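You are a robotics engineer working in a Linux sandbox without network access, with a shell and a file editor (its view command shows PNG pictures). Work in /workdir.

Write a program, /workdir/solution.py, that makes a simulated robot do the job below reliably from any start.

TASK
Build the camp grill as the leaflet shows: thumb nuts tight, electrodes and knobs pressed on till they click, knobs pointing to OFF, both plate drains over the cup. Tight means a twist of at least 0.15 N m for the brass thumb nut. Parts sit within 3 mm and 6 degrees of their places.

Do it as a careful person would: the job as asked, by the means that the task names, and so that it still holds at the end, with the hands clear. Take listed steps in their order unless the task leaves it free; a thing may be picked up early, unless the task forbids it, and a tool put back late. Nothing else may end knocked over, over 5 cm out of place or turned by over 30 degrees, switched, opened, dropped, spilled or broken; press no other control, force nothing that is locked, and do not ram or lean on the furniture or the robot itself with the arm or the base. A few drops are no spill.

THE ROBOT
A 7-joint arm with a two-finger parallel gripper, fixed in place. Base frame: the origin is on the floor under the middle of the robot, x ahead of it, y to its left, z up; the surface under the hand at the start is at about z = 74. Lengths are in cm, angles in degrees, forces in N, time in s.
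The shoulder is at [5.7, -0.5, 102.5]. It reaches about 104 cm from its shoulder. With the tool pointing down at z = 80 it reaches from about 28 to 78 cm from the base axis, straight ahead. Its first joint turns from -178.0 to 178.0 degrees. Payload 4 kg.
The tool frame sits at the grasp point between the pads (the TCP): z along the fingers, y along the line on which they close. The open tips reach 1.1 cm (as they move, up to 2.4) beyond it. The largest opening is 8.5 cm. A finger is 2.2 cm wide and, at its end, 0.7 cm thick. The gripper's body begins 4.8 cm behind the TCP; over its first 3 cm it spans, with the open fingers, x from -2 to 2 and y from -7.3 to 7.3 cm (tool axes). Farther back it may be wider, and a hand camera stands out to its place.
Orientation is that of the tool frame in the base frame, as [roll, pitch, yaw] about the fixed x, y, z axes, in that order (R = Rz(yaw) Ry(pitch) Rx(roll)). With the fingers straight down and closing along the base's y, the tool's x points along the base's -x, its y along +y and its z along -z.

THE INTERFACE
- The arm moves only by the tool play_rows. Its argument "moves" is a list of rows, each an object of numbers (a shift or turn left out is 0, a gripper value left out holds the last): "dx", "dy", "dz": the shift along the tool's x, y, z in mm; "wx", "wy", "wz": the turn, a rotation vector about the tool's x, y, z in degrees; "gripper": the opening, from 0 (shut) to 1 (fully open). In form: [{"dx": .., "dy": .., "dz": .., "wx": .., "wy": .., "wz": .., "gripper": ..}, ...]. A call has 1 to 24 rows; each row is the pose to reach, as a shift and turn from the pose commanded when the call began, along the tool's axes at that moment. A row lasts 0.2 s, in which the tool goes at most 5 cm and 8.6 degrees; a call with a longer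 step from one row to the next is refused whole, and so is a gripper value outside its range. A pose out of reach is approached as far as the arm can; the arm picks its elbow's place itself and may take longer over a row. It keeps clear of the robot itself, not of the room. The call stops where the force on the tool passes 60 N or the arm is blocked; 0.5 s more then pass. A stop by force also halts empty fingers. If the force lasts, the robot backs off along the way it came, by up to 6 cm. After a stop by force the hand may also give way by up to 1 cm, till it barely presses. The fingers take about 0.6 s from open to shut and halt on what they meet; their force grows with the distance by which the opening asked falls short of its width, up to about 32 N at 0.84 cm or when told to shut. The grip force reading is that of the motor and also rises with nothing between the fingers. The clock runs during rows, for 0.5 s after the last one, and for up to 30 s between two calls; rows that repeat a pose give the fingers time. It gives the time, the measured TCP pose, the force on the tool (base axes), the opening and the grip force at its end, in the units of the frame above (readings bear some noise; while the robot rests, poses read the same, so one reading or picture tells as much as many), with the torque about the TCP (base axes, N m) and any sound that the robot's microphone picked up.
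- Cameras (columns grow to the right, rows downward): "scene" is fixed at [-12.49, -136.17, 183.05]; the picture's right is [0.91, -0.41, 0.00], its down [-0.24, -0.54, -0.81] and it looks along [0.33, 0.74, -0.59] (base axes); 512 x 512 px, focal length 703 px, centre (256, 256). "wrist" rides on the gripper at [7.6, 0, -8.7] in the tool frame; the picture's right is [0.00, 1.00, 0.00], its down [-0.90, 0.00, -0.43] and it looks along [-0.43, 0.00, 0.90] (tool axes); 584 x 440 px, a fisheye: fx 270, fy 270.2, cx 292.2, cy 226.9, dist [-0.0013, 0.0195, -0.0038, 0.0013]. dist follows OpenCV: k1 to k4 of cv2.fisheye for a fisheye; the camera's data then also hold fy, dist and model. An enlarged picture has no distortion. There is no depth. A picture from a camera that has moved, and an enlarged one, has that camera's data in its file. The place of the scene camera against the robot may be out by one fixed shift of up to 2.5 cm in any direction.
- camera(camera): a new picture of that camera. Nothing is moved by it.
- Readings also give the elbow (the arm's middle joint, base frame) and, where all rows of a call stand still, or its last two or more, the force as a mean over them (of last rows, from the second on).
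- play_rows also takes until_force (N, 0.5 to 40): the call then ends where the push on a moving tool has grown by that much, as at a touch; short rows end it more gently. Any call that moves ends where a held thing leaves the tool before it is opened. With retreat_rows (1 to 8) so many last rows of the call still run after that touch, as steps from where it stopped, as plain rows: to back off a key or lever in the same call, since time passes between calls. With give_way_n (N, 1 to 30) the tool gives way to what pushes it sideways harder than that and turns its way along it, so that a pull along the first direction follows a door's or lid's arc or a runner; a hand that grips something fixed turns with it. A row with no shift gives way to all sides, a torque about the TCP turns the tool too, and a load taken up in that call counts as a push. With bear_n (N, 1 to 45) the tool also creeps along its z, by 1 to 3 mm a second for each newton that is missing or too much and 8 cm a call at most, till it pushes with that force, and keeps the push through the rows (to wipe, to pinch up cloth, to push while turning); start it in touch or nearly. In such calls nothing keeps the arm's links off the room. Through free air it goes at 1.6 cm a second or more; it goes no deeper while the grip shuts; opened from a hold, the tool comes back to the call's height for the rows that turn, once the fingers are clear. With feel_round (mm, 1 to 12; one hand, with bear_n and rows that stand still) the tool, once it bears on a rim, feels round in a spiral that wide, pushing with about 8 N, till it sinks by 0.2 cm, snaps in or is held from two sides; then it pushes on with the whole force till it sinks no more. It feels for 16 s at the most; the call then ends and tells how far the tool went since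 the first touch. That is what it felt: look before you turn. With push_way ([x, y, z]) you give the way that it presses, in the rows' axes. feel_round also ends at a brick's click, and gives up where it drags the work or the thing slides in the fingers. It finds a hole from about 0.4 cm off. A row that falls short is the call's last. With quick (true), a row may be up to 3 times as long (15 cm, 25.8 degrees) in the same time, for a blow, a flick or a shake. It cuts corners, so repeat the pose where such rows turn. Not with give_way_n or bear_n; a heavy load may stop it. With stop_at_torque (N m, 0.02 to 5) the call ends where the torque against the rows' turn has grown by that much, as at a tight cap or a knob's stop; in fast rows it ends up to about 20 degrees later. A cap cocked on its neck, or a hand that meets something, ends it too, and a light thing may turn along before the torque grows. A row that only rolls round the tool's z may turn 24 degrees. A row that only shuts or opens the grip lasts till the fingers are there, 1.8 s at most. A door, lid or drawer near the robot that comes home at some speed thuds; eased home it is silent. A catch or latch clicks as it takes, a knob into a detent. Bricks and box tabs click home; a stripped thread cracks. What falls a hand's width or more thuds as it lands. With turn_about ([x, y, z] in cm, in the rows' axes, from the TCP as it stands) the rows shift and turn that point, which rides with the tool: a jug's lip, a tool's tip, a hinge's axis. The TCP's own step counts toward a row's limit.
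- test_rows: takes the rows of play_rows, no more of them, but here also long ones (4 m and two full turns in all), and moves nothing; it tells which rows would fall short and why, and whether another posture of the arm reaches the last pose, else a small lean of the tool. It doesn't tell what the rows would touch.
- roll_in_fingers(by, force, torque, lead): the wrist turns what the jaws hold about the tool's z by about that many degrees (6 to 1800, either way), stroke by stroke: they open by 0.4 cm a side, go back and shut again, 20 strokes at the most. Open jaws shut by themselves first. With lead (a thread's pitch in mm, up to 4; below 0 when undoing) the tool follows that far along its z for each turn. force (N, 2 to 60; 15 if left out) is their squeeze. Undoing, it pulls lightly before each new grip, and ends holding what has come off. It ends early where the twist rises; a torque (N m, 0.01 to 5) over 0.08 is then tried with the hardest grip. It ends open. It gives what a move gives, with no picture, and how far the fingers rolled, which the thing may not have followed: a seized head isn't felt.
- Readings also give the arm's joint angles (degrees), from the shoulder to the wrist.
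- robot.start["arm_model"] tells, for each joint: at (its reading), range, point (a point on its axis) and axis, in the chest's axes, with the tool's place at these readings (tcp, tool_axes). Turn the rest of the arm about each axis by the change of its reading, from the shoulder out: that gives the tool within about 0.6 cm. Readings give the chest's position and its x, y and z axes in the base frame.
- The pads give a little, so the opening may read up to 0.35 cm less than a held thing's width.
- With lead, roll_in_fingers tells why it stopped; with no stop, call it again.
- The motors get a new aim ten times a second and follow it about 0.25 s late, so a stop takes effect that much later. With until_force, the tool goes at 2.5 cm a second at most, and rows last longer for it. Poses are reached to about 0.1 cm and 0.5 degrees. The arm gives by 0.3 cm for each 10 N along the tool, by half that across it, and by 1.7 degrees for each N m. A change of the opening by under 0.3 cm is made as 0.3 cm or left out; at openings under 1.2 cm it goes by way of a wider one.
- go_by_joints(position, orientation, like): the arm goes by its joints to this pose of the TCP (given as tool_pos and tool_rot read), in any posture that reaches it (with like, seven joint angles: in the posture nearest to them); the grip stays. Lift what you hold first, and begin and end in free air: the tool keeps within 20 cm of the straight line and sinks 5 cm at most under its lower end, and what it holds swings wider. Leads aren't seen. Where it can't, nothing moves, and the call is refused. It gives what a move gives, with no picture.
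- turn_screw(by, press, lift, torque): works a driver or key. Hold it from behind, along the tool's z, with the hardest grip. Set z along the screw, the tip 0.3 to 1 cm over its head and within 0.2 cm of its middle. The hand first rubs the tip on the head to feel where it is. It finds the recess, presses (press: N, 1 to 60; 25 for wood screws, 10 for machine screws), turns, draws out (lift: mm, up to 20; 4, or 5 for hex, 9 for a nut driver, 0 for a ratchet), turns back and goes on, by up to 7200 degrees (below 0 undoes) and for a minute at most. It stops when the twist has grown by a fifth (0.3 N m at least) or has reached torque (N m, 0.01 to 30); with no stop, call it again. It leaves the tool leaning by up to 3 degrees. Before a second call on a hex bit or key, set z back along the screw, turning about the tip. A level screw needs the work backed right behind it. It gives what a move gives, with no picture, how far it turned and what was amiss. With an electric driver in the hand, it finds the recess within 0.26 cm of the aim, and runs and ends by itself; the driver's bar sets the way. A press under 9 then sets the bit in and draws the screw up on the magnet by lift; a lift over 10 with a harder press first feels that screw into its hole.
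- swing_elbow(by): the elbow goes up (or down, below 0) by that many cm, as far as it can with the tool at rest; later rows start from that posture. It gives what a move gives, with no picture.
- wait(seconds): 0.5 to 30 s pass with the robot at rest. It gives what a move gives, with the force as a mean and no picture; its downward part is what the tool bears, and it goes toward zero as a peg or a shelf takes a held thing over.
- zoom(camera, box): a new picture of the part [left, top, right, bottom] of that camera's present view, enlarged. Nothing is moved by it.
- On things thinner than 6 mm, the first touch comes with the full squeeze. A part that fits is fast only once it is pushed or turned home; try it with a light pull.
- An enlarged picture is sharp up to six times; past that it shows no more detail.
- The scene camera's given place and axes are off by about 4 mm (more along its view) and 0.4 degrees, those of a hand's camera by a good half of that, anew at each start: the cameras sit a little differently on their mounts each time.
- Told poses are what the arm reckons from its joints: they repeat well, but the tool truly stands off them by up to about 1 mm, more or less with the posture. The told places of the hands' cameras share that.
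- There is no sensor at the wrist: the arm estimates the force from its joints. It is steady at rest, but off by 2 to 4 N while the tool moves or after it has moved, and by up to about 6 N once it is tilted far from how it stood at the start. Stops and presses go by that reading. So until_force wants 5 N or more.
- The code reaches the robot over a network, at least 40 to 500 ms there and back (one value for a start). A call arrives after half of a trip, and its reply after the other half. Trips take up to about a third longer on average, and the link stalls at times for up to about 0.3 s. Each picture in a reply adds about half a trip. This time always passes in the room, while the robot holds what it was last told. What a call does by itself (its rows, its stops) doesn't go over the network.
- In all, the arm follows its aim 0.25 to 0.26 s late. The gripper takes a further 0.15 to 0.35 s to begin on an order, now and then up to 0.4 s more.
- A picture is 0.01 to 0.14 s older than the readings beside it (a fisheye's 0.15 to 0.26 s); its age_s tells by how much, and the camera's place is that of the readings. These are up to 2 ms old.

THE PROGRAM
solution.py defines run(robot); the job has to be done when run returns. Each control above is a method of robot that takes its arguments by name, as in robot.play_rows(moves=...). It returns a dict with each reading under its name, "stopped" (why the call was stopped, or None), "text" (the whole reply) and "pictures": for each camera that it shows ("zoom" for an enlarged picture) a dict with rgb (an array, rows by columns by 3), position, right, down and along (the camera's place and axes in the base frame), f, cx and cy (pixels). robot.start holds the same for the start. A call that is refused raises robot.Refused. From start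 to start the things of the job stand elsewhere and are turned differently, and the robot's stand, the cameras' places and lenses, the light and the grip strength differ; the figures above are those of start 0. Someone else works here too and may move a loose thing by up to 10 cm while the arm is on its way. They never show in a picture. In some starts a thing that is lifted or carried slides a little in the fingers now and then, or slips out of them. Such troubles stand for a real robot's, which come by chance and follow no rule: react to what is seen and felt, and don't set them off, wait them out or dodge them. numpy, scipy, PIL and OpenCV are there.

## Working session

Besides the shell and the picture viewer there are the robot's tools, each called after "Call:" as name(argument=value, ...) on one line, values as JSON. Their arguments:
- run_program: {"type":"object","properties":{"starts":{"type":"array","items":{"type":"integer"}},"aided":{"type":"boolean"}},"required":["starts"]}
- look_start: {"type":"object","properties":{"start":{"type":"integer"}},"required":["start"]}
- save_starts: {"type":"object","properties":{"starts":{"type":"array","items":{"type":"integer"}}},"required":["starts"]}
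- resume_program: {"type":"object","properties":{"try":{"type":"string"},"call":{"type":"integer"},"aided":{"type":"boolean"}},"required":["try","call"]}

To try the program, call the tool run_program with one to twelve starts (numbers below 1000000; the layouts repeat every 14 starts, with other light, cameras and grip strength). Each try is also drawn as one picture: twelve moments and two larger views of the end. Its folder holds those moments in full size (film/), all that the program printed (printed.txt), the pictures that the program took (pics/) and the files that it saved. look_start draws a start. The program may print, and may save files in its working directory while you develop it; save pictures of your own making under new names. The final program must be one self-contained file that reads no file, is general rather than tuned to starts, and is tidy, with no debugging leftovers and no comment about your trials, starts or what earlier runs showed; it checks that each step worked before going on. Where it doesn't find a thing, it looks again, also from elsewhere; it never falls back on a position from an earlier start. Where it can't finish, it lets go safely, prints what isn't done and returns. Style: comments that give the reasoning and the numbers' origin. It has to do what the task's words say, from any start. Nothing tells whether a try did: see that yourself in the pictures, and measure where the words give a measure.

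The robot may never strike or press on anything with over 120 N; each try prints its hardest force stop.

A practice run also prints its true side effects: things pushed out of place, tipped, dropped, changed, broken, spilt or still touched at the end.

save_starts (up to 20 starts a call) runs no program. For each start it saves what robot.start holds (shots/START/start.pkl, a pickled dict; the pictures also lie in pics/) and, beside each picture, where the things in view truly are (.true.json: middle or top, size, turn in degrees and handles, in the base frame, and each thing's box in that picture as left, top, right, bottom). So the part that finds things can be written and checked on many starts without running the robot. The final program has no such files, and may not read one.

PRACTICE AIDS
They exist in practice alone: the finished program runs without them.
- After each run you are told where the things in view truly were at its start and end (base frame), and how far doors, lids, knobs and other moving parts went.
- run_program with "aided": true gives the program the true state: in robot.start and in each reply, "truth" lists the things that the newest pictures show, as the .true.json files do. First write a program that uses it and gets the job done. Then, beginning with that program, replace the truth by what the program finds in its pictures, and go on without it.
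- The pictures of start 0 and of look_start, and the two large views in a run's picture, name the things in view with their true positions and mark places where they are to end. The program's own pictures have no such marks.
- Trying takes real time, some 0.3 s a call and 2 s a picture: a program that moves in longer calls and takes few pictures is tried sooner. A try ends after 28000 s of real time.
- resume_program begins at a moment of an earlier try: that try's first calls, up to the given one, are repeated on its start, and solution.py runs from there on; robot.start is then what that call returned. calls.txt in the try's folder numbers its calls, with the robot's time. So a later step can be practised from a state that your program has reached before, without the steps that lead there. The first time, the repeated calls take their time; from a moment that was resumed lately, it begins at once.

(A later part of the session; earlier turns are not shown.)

```bash
cd /workdir && wc -l src/*.py && cat build.py
```

```text
   406 src/a_geometry.py
   158 src/b_shapes.py
   170 src/c_arm.py
   299 src/d_finder.py
   154 src/e_world.py
   169 src/f_plans.py
   175 src/g_search.py
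   125 src/h_fallen.py
   555 src/i_job.py
    17 src/z_run.py
  2228 total
import sys,glob,re
src=''.join(open(f).read() for f in sorted(glob.glob('/workdir/src/[a-z]_*.py')))
if sys.argv[1]=='dev':
    src+=open('/workdir/probe_part.py').read()+f'ONLY={[int(x) for x in sys.argv[2:]]}\n'
else:
    src=re.sub(r'^ *log\(.*\n','',src,flags=re.M)
compile(src,'solution.py','exec'); open('/workdir/solution.py','w').write(src); print(len(src.splitlines()),'lines')
```

```bash
cd /workdir && cat src/a_geometry.py src/b_shapes.py
```

```text
import collections
import functools
import itertools

import cv2
import numpy as np
from scipy.spatial import ConvexHull
from scipy.spatial.transform import Rotation

EX, EY, EZ = np.eye(3)


# ---------------------------------------------------------------- poses (4 x 4 matrices, cm and degrees)

def unit(v):
    v = np.asarray(v, float)
    return v / np.linalg.norm(v, axis=-1, keepdims=True).clip(1e-12)


def rot(axis, degrees):
    return cv2.Rodrigues(unit(axis) * np.radians(degrees))[0]


def rotvec(R):
    return Rotation.from_matrix(R[:3, :3]).as_rotvec(degrees=True)


def pose(R=None, p=(0, 0, 0)):
    T = np.eye(4)
    if R is not None:
        T[:3, :3] = R
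    T[:3, 3] = p
    return T


def flat_pose(x, y, z, yaw=0.0):
    return pose(rot(EZ, yaw), (x, y, z))


def inv(T):
    return pose(T[:3, :3].T, -T[:3, :3].T @ T[:3, 3])


def apply(T, points):
    return np.asarray(points, float) @ T[:3, :3].T + T[:3, 3]


def shifted(T, by):
    return pose(T[:3, :3], T[:3, 3] + by)


def turned(T, R, about):
    return pose(R @ T[:3, :3], about + R @ (T[:3, 3] - about))


def between(A, B, share):
    turn = Rotation.from_rotvec(share * rotvec(inv(A) @ B), degrees=True).as_matrix()
    return pose(A[:3, :3] @ turn, A[:3, 3] + share * (B - A)[:3, 3])


def near(A, B, cm, degrees):
    return np.linalg.norm((A - B)[:3, 3]) < cm and np.linalg.norm(rotvec(inv(A) @ B)) < degrees


def heading(v):
    return float(np.degrees(np.arctan2(v[1], v[0])))


def towards(degrees):
    return np.array([np.cos(np.radians(degrees)), np.sin(np.radians(degrees)), 0.0])


def wrap(degrees, period=360.0):
    return (degrees + period / 2) % period - period / 2


def angle(a, b):
    return float(np.degrees(np.arccos(np.clip(unit(a) @ unit(b), -1, 1))))


def align(a, b):
    """The smallest rotation that takes direction a to direction b."""
    axis = np.cross(a, b)
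    return rot(axis, angle(a, b)) if np.linalg.norm(axis) > 1e-9 else np.eye(3)


def upright(T):
    return pose(align(T[:3, 2], EZ) @ T[:3, :3], T[:3, 3])


def hand_down(camera_heading):
    """Tool axes with the fingers straight down and the camera on the side of this heading."""
    x = towards(camera_heading)
    return np.c_[x, np.cross(-EZ, x), -EZ]


# ---------------------------------------------------------------- shapes: unions of convex solids, with their edges

class Solid:
    """A convex body lofted through rings of points; each edge keeps the normals of its two faces."""

    def __init__(self, rings, drawn=True):
        rings = np.asarray(rings, float)
        self.corners = rings.reshape(-1, 3)
        self.middle = self.corners.mean(0)
        self.radius = np.linalg.norm(self.corners - self.middle, axis=1).max()
        self.planes = np.unique(ConvexHull(self.corners).equations.round(4), axis=0)
        following = np.roll(rings, -1, axis=1)
        sides = unit(np.cross(following[1:] - rings[:-1], rings[1:] - following[:-1]))
        outward = rings[:-1] + following[:-1] - 2 * rings[:-1].mean(1, keepdims=True)
        sides *= np.sign((sides * outward).sum())
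        cap = np.broadcast_to(unit(np.cross(rings[0] - rings[0].mean(0), following[0] - rings[0]).sum(0)), rings[:1].shape)
        cap = cap * np.sign(cap[0, 0] @ (rings[-1].mean(0) - rings[0].mean(0)))
        faces = np.concatenate([-cap, sides, cap])
        around = np.stack([rings, following, faces[:-1], faces[1:]], 2).reshape(-1, 4, 3)
        along = np.stack([rings[:-1], rings[1:], sides, np.roll(sides, 1, axis=1)], 2).reshape(-1, 4, 3)
        self.edges = np.concatenate([around, along]) if drawn else np.zeros((0, 4, 3))


def prism(outline, low, high, axes=(0, 1, 2), drawn=True):
    """An outline in two of the axes, drawn out along the third."""
    rings = np.zeros((2, len(outline), 3))
    rings[:, :, axes[:2]] = outline
    rings[:, :, axes[2]] = [[low], [high]]
    return Solid(rings, drawn)


def block(x0, x1, y0, y1, z0, z1, drawn=True):
    return prism([(x0, y0), (x1, y0), (x1, y1), (x0, y1)], z0, z1, drawn=drawn)


def circle(x, y, z, r, count=24):
    a = np.arange(count) * 2 * np.pi / count
    return np.c_[x + r * np.cos(a), y + r * np.sin(a), np.full(count, z)]


def lathe(profile, x=0.0, y=0.0, along_y=False, count=24, drawn=True):
    """A convex profile of (radius, height) pairs turned about a z axis, or about the y axis."""
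    rings = np.array([circle(x, y, z, r, count) for r, z in profile])
    return Solid(rings[:, :, [0, 2, 1]] if along_y else rings, drawn)


def mark(points, normal):
    """A closed line on a face, such as a hole's rim or a painted sign."""
    points = np.asarray(points, float)
    normal = np.broadcast_to(unit(normal), points.shape)
    return np.stack([points, np.roll(points, -1, axis=0), normal, normal], 1)


class Shape:
    SHARP = np.cos(np.radians(28))  # flatter creases only show where they are the outline

    def __init__(self, solids, marks=(), spacing=0.3):
        self.solids, self.spacing = solids, spacing
        self.corners = np.concatenate([s.corners for s in solids])
        self.middle = (self.corners.min(0) + self.corners.max(0)) / 2
        self.radius = np.linalg.norm(self.corners - self.middle, axis=1).max()
        edges = np.concatenate([s.edges for s in solids] + list(marks))
        sharp = (edges[:, 2] * edges[:, 3]).sum(1) < self.SHARP
        sharp[len(edges) - sum(len(m) for m in marks):] = True
        length = np.linalg.norm(edges[:, 1] - edges[:, 0], axis=1)
        counts = np.maximum(1, np.round(length / spacing)).astype(int)
        index = np.repeat(np.arange(len(edges)), counts)
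        part = np.concatenate([(np.arange(n) + 0.5) / n for n in counts])[:, None]
        edges = edges[index]
        self.points = edges[:, 0] * (1 - part) + edges[:, 1] * part
        self.tangents = unit(edges[:, 1] - edges[:, 0])
        self.normals = edges[:, 2:]
        self.sharp = sharp[index]
        self.weights = np.minimum(1.0, (length / counts / spacing)[index])

    def facing(self, eye):
        """Indices of the edge points that show as a line from this eye point, were nothing in front of them."""
        front = np.einsum('nij,nj->ni', self.normals, unit(eye - self.points)) > 0
        return np.flatnonzero((front[:, 0] != front[:, 1]) | (self.sharp & front[:, 0]))

    def hides(self, points, eye, grow=-0.015):
        """Which points have a solid between them and the eye (each ray is clipped by the solid's planes)."""
        hidden = np.zeros(len(points), bool)
        rays = eye - points
        lengths = (rays * rays).sum(1)
        for solid in self.solids:
            to_middle = solid.middle - points
            nearest = ((to_middle * rays).sum(1) / lengths).clip(0, 1)
            miss = ((to_middle - nearest[:, None] * rays) ** 2).sum(1)
            test = np.flatnonzero((miss < (solid.radius + grow + 0.05) ** 2) & ~hidden)
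            if len(test):
                height = points[test] @ solid.planes[:, :3].T + solid.planes[:, 3] - grow
                rate = rays[test] @ solid.planes[:, :3].T
                rate[np.abs(rate) < 1e-9] = 1e-9
                cross = -height / rate
                enter = np.where(rate < 0, cross, 0).max(1)
                leave = np.where(rate > 0, cross, 1).min(1)
                hidden[test] = enter < leave
        return hidden

    def gap(self, points):
        """A lower bound of each point's distance from the shape; below 0 inside."""
        return np.min([(points @ s.planes[:, :3].T + s.planes[:, 3]).max(1) for s in self.solids], axis=0)


# ---------------------------------------------------------------- pictures

class Picture:
    """A picture with its camera model. `told` is the camera's pose as reported, `mount` the error of that pose."""

    def __init__(self, data, mount=None):
        self.rgb = data.get('rgb')
        u, _, vt = np.linalg.svd(np.array([data['right'], data['down'], data['along']], float).T)
        self.told = pose(u @ vt, data['position'])
        self.mount = np.eye(4) if mount is None else mount
        self.focal = np.array([data['f'], data.get('fy', data['f'])], float)
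        self.centre = np.array([data['cx'], data['cy']], float) - 0.5
        self.dist = np.array(data['dist'], float) if data.get('model') == 'fisheye' else None
        self.blockers = []
        self._slopes = None

    @property
    def pose(self):
        return self.told @ self.mount

    @property
    def eye(self):
        return self.pose[:3, 3]

    def _bent(self, t):
        return t * (1 + np.polyval(self.dist[::-1], t * t) * t * t)

    def pixel(self, points):
        q = apply(inv(self.pose), points)
        if self.dist is None:
            return self.centre + self.focal * q[..., :2] / q[..., 2:].clip(1e-3)
        r = np.linalg.norm(q[..., :2], axis=-1, keepdims=True) + 1e-9
        return self.centre + self.focal * q[..., :2] / r * self._bent(np.arctan2(r, q[..., 2:]).clip(0, 1.6))

    def ray(self, pixels):
        xy = (np.asarray(pixels, float) - self.centre) / self.focal
        r = np.linalg.norm(xy, axis=-1, keepdims=True) + 1e-9
        t = np.arctan(r) if self.dist is None else r
        for _ in range(0 if self.dist is None else 6):
            t = t * r / self._bent(t)
        return np.concatenate([np.sin(t) * xy / r, np.cos(t)], -1) @ self.pose[:3, :3].T

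    def on_level(self, pixels, z):
        d = self.ray(pixels)
        return self.eye + d * (z - self.eye[2]) / d[..., 2:]

    def inside(self, pixels, margin=0):
        size = np.array(self.rgb.shape[1::-1])
        return ((pixels >= margin) & (pixels <= size - 1 - margin)).all(-1)

    def blocked(self, points):
        """Which points are behind the things known to stand in this picture: the hand, a held part, the box."""
        hidden = np.zeros(len(points), bool)
        for shape, T, grow in self.blockers:
            hidden |= shape.hides(apply(inv(T), points), apply(inv(T), self.eye), grow)
        return hidden

    @property
    def slopes(self):
        """Colour gradients. The square root lifts edges on the dark parts; the unit is the picture's own grain."""
        if self._slopes is None:
            image = cv2.GaussianBlur(np.sqrt(self.rgb.astype(np.float32) + 6), (0, 0), 0.9)
            gx, gy = (cv2.Sobel(image, cv2.CV_32F, *order, scale=1 / 8) for order in ((1, 0), (0, 1)))
            grain = np.median(np.sqrt((gx * gx + gy * gy).sum(2))[::4, ::4]) + 0.02
            self._slopes = gx / grain, gy / grain
        return self._slopes


def sample(image, pixels):
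    """Bilinear lookup at an array (rows, columns, 2) of pixel places."""
    pixels = pixels.astype(np.float32)
    return cv2.remap(image, pixels[..., 0], pixels[..., 1], cv2.INTER_LINEAR, borderMode=cv2.BORDER_REPLICATE)


# ---------------------------------------------------------------- fitting a shape's edges to pictures

class Edges:
    """The visible edge points of a posed shape in one picture, and the picture's edges found across them."""
    PEAKS = 5

    def __init__(self, shape, T, picture, reach, most=700, keep=None):
        eye = apply(inv(T), picture.eye)
        index = shape.facing(eye)
        if keep is not None:
            index = index[keep(shape.points[index])]
        index = index[picture.inside(picture.pixel(apply(T, shape.points[index])), 4)]
        index = index[~shape.hides(shape.points[index], eye)]
        index = index[~picture.blocked(apply(T, shape.points[index]))]
        if len(index) > most:
            index = index[np.linspace(0, len(index) - 1, most).astype(int)]
        points = apply(T, shape.points[index])
        pixels = picture.pixel(points)
        # derivative[n, k]: how pixel n moves when its point moves along base axis k
        derivative = (picture.pixel(points[:, None] + 0.01 * np.eye(3)) - pixels[:, None]) / 0.01
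        scale = np.linalg.norm(derivative, axis=(1, 2)) / np.sqrt(2)
        along = np.einsum('nk,nkc->nc', shape.tangents[index] @ T[:3, :3].T, derivative)
        self.weights = shape.weights[index] * np.minimum(1, 1.5 * np.linalg.norm(along, axis=1) / scale)
        along = unit(along)
        self.across = along[:, ::-1] * [1, -1]
        self.index, self.points, self.pixels, self.picture = index, points, pixels, picture
        self.pull = np.einsum('nkc,nc->nk', derivative, self.across)
        self.scale = float(np.median(scale)) if len(index) else 1.0
        self.reach = int(np.clip(reach * self.scale, 5, 70))
        self.offsets = self.strengths = np.zeros((0, self.PEAKS))
        self.profile = np.zeros((len(index), 2 * self.reach + 1), np.float32)
        if len(index):
            self._find_peaks(along)

    def _find_peaks(self, along):
        steps = np.arange(-self.reach, self.reach + 1)
        line = self.pixels[:, None] + steps[:, None] * self.across[:, None]
        gx, gy = (sum(sample(g, line + k * along[:, None]) for k in (-2, 0, 2)) / 3 for g in self.picture.slopes)
        ax, ay = self.across[:, 0, None, None], self.across[:, 1, None, None]
        response = np.linalg.norm(gx * ax + gy * ay, axis=2)
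        askew = np.linalg.norm(gx * ay - gy * ax, axis=2)
        value = np.maximum(0, response - 1.5 * askew) ** 2 * self.picture.inside(line)
        value = value / (value + 3.0 ** 2)  # an edge three times the grain counts half
        left, mid, right = response[:, :-2], response[:, 1:-1], response[:, 2:]
        peaks = np.where((mid > left) & (mid >= right), value[:, 1:-1], 0)
        self.profile[:, 1:-1] = peaks
        best = np.argsort(-peaks * (1 - 0.5 * np.abs(steps[1:-1]) / self.reach), axis=1)[:, :self.PEAKS]
        fine = 0.5 * (left - right) / np.minimum(left - 2 * mid + right, -1e-6)
        self.offsets = steps[1:-1][best] + np.take_along_axis(fine, best, 1).clip(-0.5, 0.5)
        self.strengths = np.take_along_axis(peaks, best, 1)

    def motion(self, pivot):
        """Pixels across each edge for a shift (cm) and a turn (degrees) of the shape about the pivot."""
        return np.c_[self.pull, np.radians(np.cross(self.points - pivot, self.pull))]

    def support(self, width=1.5):
        """For each point, how well an edge of the picture lies on it (0 to 1)."""
        return (self.strengths * np.exp(-0.5 * (self.offsets / width) ** 2)).max(1, initial=0)


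def best_guess(found, jacobians, spread, width, rng):
    """Random search, narrowed round by round, for the step that puts most model edges on picture edges."""
    tables = []
    for e in found:
        blur = max(1.0, width * e.scale)
        kernel = np.exp(-0.5 * (np.arange(-int(2 * blur), int(2 * blur) + 1) / blur) ** 2)
        padded = np.pad(e.profile, ((0, 0), (len(kernel) // 2,) * 2))
        table = np.max([k * padded[:, i:i + e.profile.shape[1]] for i, k in enumerate(kernel)], axis=0)
        table[:, [0, -1]] = 0
        tables.append(table * e.weights[:, None])
    total = sum(e.weights.sum() for e in found)
    elite = np.zeros((1, len(spread)))
    for size in (1.0, 0.35, 0.15, 0.07):
        tries = np.r_[elite, elite[rng.integers(len(elite), size=1200)] + rng.normal(size=(1200, len(spread))) * spread * size]
        score = -0.004 * total * ((tries / spread) ** 2).sum(1)
        for e, J, table in zip(found, jacobians, tables):
            column = np.rint(tries @ J.T + e.reach).astype(int).clip(0, 2 * e.reach)
            score += table[np.arange(len(J)), column].sum(1)
        elite = tries[np.argsort(-score)[:25]]
    return elite[0]


def settle(found, jacobians, spread, step, so_far, widths=(3.0, 2.0, 1.5, 1.2, 1.2)):
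    """Least squares with soft matches between model and picture edges; returns the step."""
    J = np.concatenate(jacobians)
    offsets, strengths, weights = (np.concatenate([getattr(e, k) for e in found]) for k in ('offsets', 'strengths', 'weights'))
    for width in widths:
        match = strengths * np.exp(-0.5 * ((offsets - (J @ step)[:, None]) / width) ** 2)
        # Neighbouring points share their errors, so each counts as a tenth of a measurement good to 1 px.
        match *= (0.1 * weights / (match.sum(1) + 0.1))[:, None]
        information = J.T @ (J * match.sum(1)[:, None]) + np.diag(spread ** -2.0)
        step = np.linalg.solve(information, J.T @ (match * offsets).sum(1) - so_far / spread ** 2)
    return step


def moved(T, twist, pivot):
    return shifted(turned(T, Rotation.from_rotvec(twist[3:], degrees=True).as_matrix(), pivot), twist[:3])


def support(found):
    total = sum(e.weights.sum() for e in found)
    return float(sum(e.support() @ e.weights for e in found) / (total + 10))


def fit(shape, T, pictures, freedom, pivot=None, keep=None):
    """Moves a shape onto the pictures. Each row of freedom is a twist that it may be off by (one sigma).

    Returns the pose and the share of its visible edges that the pictures show.
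    """
    freedom = np.asarray(freedom, float)
    pivot = apply(T, shape.middle) if pivot is None else pivot
    spread, so_far = np.ones(len(freedom)), np.zeros(len(freedom))
    slack = np.linalg.norm(freedom[:, :3], axis=1).max() + np.radians(np.linalg.norm(freedom[:, 3:], axis=1).max()) * shape.radius / 2
    rng = np.random.default_rng(0)
    for size in (1.0, 0.4, 0, 0):
        found = [Edges(shape, T, p, max(0.15, 2.2 * slack * size), 350 if size else 900, keep) for p in pictures]
        found = [e for e in found if len(e.index)]
        if not found:
            return T, 0.0
        jacobians = [e.motion(pivot) @ freedom.T for e in found]
        step = best_guess(found, jacobians, spread * size, 0.1 * slack * size, rng) if size else 0 * spread
        step = settle(found, jacobians, spread, step, so_far)
        so_far = so_far + step
        T = moved(T, step @ freedom, pivot)
        pivot = pivot + (step @ freedom)[:3]
    return T, support([Edges(shape, T, p, 0, 900, keep) for p in pictures])


def on_table(shift, turn):
    """The freedom of a thing that rests on a level surface."""
    return np.diag([shift, shift, 0, 0, 0, turn])[[0, 1, 5]]


# ---------------------------------------------------------------- the kit, as measured in enlarged pictures
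# The box's frame has its origin on the table under the box's middle, x to the right and y to the back.

BURNER_X, BURNER_Z, STUD_Y, STUD_TOP = 7.7, 4.0, 7.72, 5.4
SOCKET_X, SOCKET_Y, SOCKET_TOP = 3.0, 0.11, 3.63
STEM_X, STEM_Y, STEM_TOP, DECK_TOP = 9.2, -9.5, 7.18, 5.32
SADDLE_TOP, FENCE_TOP, RIM_TOP, RECESS_Y, RECESS_FLOOR = 4.4, 5.0, 7.5, -8.73, 3.4
SIDE_SLOT_X, SIDE_SLOT_Y, BACK_SLOT_Y, CLIP_FLOOR, CLIP_TOP = 16.06, 2.71, 12.26, 4.0, 6.0
TAB_HOLE_Y, BLOCK_HOLE_X, BLOCK_TOP, RACK_FLOOR, RACK_PITCH = 5.9, 2.2, 1.8, 0.6, 3.5
PORTS = [pose(rot(EY, side)) @ flat_pose(0, 0.7 * i - 4.95, 0.9) for i in range(12) for side in (-32, 32)]


def box_shape():
    solids = [block(-15.5, 15.5, -6.3, 11.7, 1.63, 2.13), block(-0.3, 0.3, -6.02, 11.42, 2.13, RIM_TOP),
              block(-15.5, 15.5, -6.3, -6.02, 2.13, RIM_TOP), block(-15.5, 15.5, 11.42, 11.7, 2.13, RIM_TOP),
              block(-2.9, 2.9, -10.75, -6.72, 1.63, RECESS_FLOOR), block(-2.9, 2.9, -12.3, -10.75, 1.63, 4.58),
              block(-2.9, 2.9, -6.72, -6.3, 1.63, 4.58)]
    marks = []
    for s in (-1, 1):
        x = s * BURNER_X
        solids += [block(s * 15.22, s * 15.5, -6.3, 11.7, 2.13, RIM_TOP), block(s * 2.9, s * 15.5, -12.3, -6.3, 1.63, DECK_TOP),
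                   lathe([(0.8, 2.13), (0.8, 3.85)], x, STUD_Y), lathe([(0.25, 3.85), (0.25, STUD_TOP)], x, STUD_Y, count=16),
                   lathe([(0.8, 2.13), (0.8, SOCKET_TOP)], s * SOCKET_X, SOCKET_Y)]
        solids.append(prism([(0.4 * towards(a))[:2] + (s * STEM_X, STEM_Y) for a in range(-45, 226, 27)], DECK_TOP, STEM_TOP))
        marks.append(mark(circle(s * SOCKET_X, SOCKET_Y, SOCKET_TOP, 0.39, 16), EZ))
        for inner, outer, end in ((-3.51, -4.85, -5.13), (3.73, 5.07, 5.35)):  # the saddles and their fences
            solids.append(block(x - 1, x + 1, inner, outer, 2.13, 3.12))
            for u in (-1, 1):
                solids += [block(x + u, x + u * 2.81, inner, outer, 2.13, SADDLE_TOP),
                           block(x + u * 2.52, x + u * 2.81, inner, end, SADDLE_TOP, FENCE_TOP),
                           block(x + u * 1.41, x + u * 2.52, outer, end, SADDLE_TOP, FENCE_TOP)]
        for a, b, end in ((-3.19, -1.42, -3.49), (8.61, 6.83, 8.91)):  # each clip has two cheeks and an end
            solids += [block(s * 15.5, s * 15.82, a, b, 3, CLIP_TOP), block(s * 16.3, s * 16.57, a, b, 3, CLIP_TOP),
                       block(s * 15.5, s * 16.57, a, end, 3, CLIP_TOP)]
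        solids += [block(s * 7.21, s * 9, 11.7, 12.02, 3, CLIP_TOP), block(s * 7.21, s * 9, 12.5, 12.77, 3, CLIP_TOP),
                   block(s * 9, s * 9.3, 11.7, 12.77, 3, CLIP_TOP)]
    return Shape(solids, marks, 0.25)


def burner_shape():
    tab = [(-1.1, 3.5), (1.1, 3.5), (1.1, 6.6), (0.6, 7.1), (-0.6, 7.1), (-1.1, 6.6)]
    solids = [lathe([(0.9, -7.15), (0.9, 3.3), (0.39, 4.1)], along_y=True), prism(tab, -0.2, 0.2)]
    marks = [mark(circle(0, TAB_HOLE_Y, s * 0.2, 0.365, 16), s * EZ) for s in (-1, 1)]
    marks += [mark(circle(0, 0, -6.25, 0.91)[:, [0, 2, 1]], circle(0, 0, 0, 1)[:, [0, 2, 1]])]  # the edge of the brass ring
    marks += [mark(apply(T, circle(0, 0, 0, 0.1, 6)), T[:3, 2]) for T in PORTS]
    return Shape(solids, marks, 0.15)


def plate_shape(drain_side):
    s = drain_side
    solids = [block(-7.55, 7.55, -8.27, 9.5, 0.8, 1.1), block(-7.55, 7.55, 9.15, 9.5, 1.1, 2.7),
              block(-7.55, -7.2, -8.27, 9.5, 1.1, 2.7), block(7.2, 7.55, -8.27, 9.5, 1.1, 2.7),
              block(-s * 7.55, s * 4.73, -8.27, -7.92, 1.1, 2.7), block(s * 4.92, s * 7.06, -9.46, -8.27, 0.8, 1.1)]
    solids += [block(a * 7.25, a * 5.75, y, y - np.sign(y) * 1.5, 0, 0.8, drawn=False) for a in (-1, 1) for y in (-7.97, 9.2)]
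    solids += [block(x - 0.27, x + 0.27, -5.9, 8.2, 1.1, 1.45) for x in 1.6 * (np.arange(8) - 3.5) if s < 0]
    return Shape(solids, (), 0.25)


def nut_shape():
    a = np.arange(36) * np.pi / 18
    rings = [np.c_[np.outer(1.08 + 0.14 * np.cos(6 * a) - less, [1, 1]) * np.c_[np.cos(a), np.sin(a)], np.full(36, z)]
             for less, z in ((0, 0.8), (0, 1.95))]
    return Shape([lathe([(0.75, 0), (0.75, 0.8)]), Solid(rings)], [mark(circle(0, 0, 1 + s, 0.335, 16), s * EZ) for s in (-1, 1)], 0.08)


def knob_shape():
    bar = [(-0.57, -1.63), (0.57, -1.63), (0.57, 1.08), (0, 1.75), (-0.57, 1.08)]
    return Shape([lathe([(1.91, 0), (1.91, 0.9), (1.5, 1.69)], count=32), prism(bar, 1.69, 2.75)],
                 [mark([(-0.3, 0.45, 2.75), (0.3, 0.45, 2.75), (0, 1.4, 2.75)], EZ), mark(circle(0, 0, 0, 0.38, 16), -EZ)], 0.1)


def tent_shape():
    skirt, roof = [(2.41, 0), (2.41, 1.08), (2.21, 0.95), (2.21, 0)], [(2.41, 1.08), (0, 2.15), (0, 1.93), (2.21, 0.95)]
    return Shape([prism(np.multiply(outline, (s, 1)), -4.85, 4.85, (0, 2, 1)) for outline in (skirt, roof) for s in (-1, 1)], (), 0.15)


def cup_shape():
    walls = [block(s * 2.52, s * 2.8, -1.9, 1.9, 0.3, 3.6) for s in (-1, 1)] + \
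            [block(-2.52, 2.52, s * 1.62, s * 1.9, 0.3, 3.6) for s in (-1, 1)]
    return Shape([block(-2.8, 2.8, -1.9, 1.9, 0, 0.3)] + walls, (), 0.15)


def guard_sheet(half, y=0.0, z=0.0):
    outline = np.array([(-half, 0), (half, 0), (half, 6.8), (half - 1.2, 8), (1.2 - half, 8), (-half, 6.8)])
    return prism(outline + (0, z), y - 0.15, y + 0.15, (0, 2, 1))


def guard_shape(half):
    """Seen edge on, only the short edges across the sheet tell where it ends, so they are given more weight."""
    sheet = guard_sheet(half)
    across = sheet.edges[np.abs(sheet.edges[:, 0, 1] - sheet.edges[:, 1, 1]) > 0.2]
    return Shape([sheet], [across] * 5, 0.2)


def rack_solids():
    spans = ((-4.82, -3.7), (-3.3, -0.2), (0.2, 3.3), (3.7, 4.82))
    return [block(-5.5, 5.5, -4.82, 4.82, 0, RACK_FLOOR)] + [block(s * 3.2, s * 4.8, a, b, RACK_FLOOR, 2.05) for s in (-1, 1) for a, b in spans]


SHAPES = {
    'box': box_shape(),
    'burner': burner_shape(),
    'nut': nut_shape(),
    'electrode': Shape([lathe([(0.24, -1.3), (0.32, -1.05), (0.32, 0)], count=16), lathe([(0.65, 0), (0.65, 1.7), (0.4, 2.0)]),
                        lathe([(0.08, 2.0), (0.08, 2.8)], count=6)], (), 0.08),
    'tent': tent_shape(),
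    'knob': knob_shape(),
    'cup': cup_shape(),
    'flat plate': plate_shape(1),
    'ribbed plate': plate_shape(-1),
    'back guard': guard_shape(8.9),
    'side guard': guard_shape(5.8),
    'rack': Shape(rack_solids(), (), 0.15),
    'full rack': Shape(rack_solids() + [guard_sheet(half, i * RACK_PITCH, RACK_FLOOR) for i, half in ((-1, 8.9), (0, 5.8), (1, 5.8))], (), 0.25),
    'block': Shape([block(-4.2, 4.2, -2, 2, 0, BLOCK_TOP)],
                   [mark(circle(s * BLOCK_HOLE_X, 0, BLOCK_TOP, 0.42, 16), EZ) for s in (-1, 1)], 0.15),
    'cradle': Shape([block(-5, 5, -6, 6, 0, 0.55)] + [block(a, b, y - 0.4, y + 0.4, 0.55, 1.38) for y in (-3, 3)
                                                      for a, b in ((-4.4, -3.47), (-1.55, 1.55), (3.47, 4.4))], (), 0.2),
    'leaflet': Shape([prism([(0, 0), (15.25, 26.4), (15.5, 26.25), (0.25, -0.15)], -20.9, 20.9, (1, 2, 0))], (), 1.0),
}


# ---------------------------------------------------------------- the hand (tool frame), from its pictures

FULL_OPENING, PAD_HALF_WIDTH, PAD_LENGTH = 8.53, 1.1, 3.76


def tip(opening):
    """How far the pads reach beyond the TCP: they swing on links 5.7 cm long, and reach 1.1 cm when open."""
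    return np.sqrt(5.715 ** 2 - (3.7 - (FULL_OPENING - opening) / 2) ** 2) - 3.256


def pads_shape(opening):
    """Each pad is a layer of rubber on a light metal plate."""
    end, half = tip(opening), opening / 2 + 0.01
    outline = [(-1.1, end - PAD_LENGTH), (1.1, end - PAD_LENGTH), (1.1, end - 0.35), (0.75, end), (-0.75, end), (-1.1, end - 0.35)]
    return Shape([prism(outline, s * (half + a), s * (half + b), (0, 2, 1)) for s in (-1, 1) for a, b in ((0, 0.156), (0.156, 0.665))], (), 0.08)


@functools.lru_cache(64)
def hand_shape(opening):
    """The palm and the fingers: all of the hand that its camera sees."""
    end, half = tip(opening), opening / 2
    solids = [block(-1.6, 1.6, -3.8, 3.8, -9, -4.8)]
    for s in (-1, 1):
        knuckle = [(half + 0.4, end - 3.6), (half + 1.9, end - 3.6), (half + 3.2, end - 5.2), (6.2 + 0.16 * half, -7), (6.2, -9.5), (0.5, -7)]
        solids += [block(-1.1, 1.1, s * half, s * (half + 0.7), end - PAD_LENGTH, end),
                   block(-0.75, 0.75, s * (half + 0.7), s * (half + 1.4), end - PAD_LENGTH, end - 0.6),
                   prism(np.array(knuckle) * [s, 1], -1.5, 1.5, (1, 2, 0))]
    return Shape(solids, (), 1.0)


# Behind the fingers: the palm, the gripper's body, the wrist, a plug's housing, and two cameras.
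WRIST = Shape([block(-2, 2, -3.8, 3.8, -9, -4.8), lathe([(3.8, -14), (3.8, -8.7)], count=12), lathe([(4.7, -36), (4.7, -14)], count=12),
               block(-5.3, -3.3, -1.6, 1.6, -12, -8.7), block(3.3, 7.7, -4.3, 4.3, -17, -14.5),
               prism([(3.3, -12), (9.8, -12), (9.8, -8), (8.6, -8), (3.3, -9.2)], -2.2, 2.2, (0, 2, 1))], (), 1.0)
```

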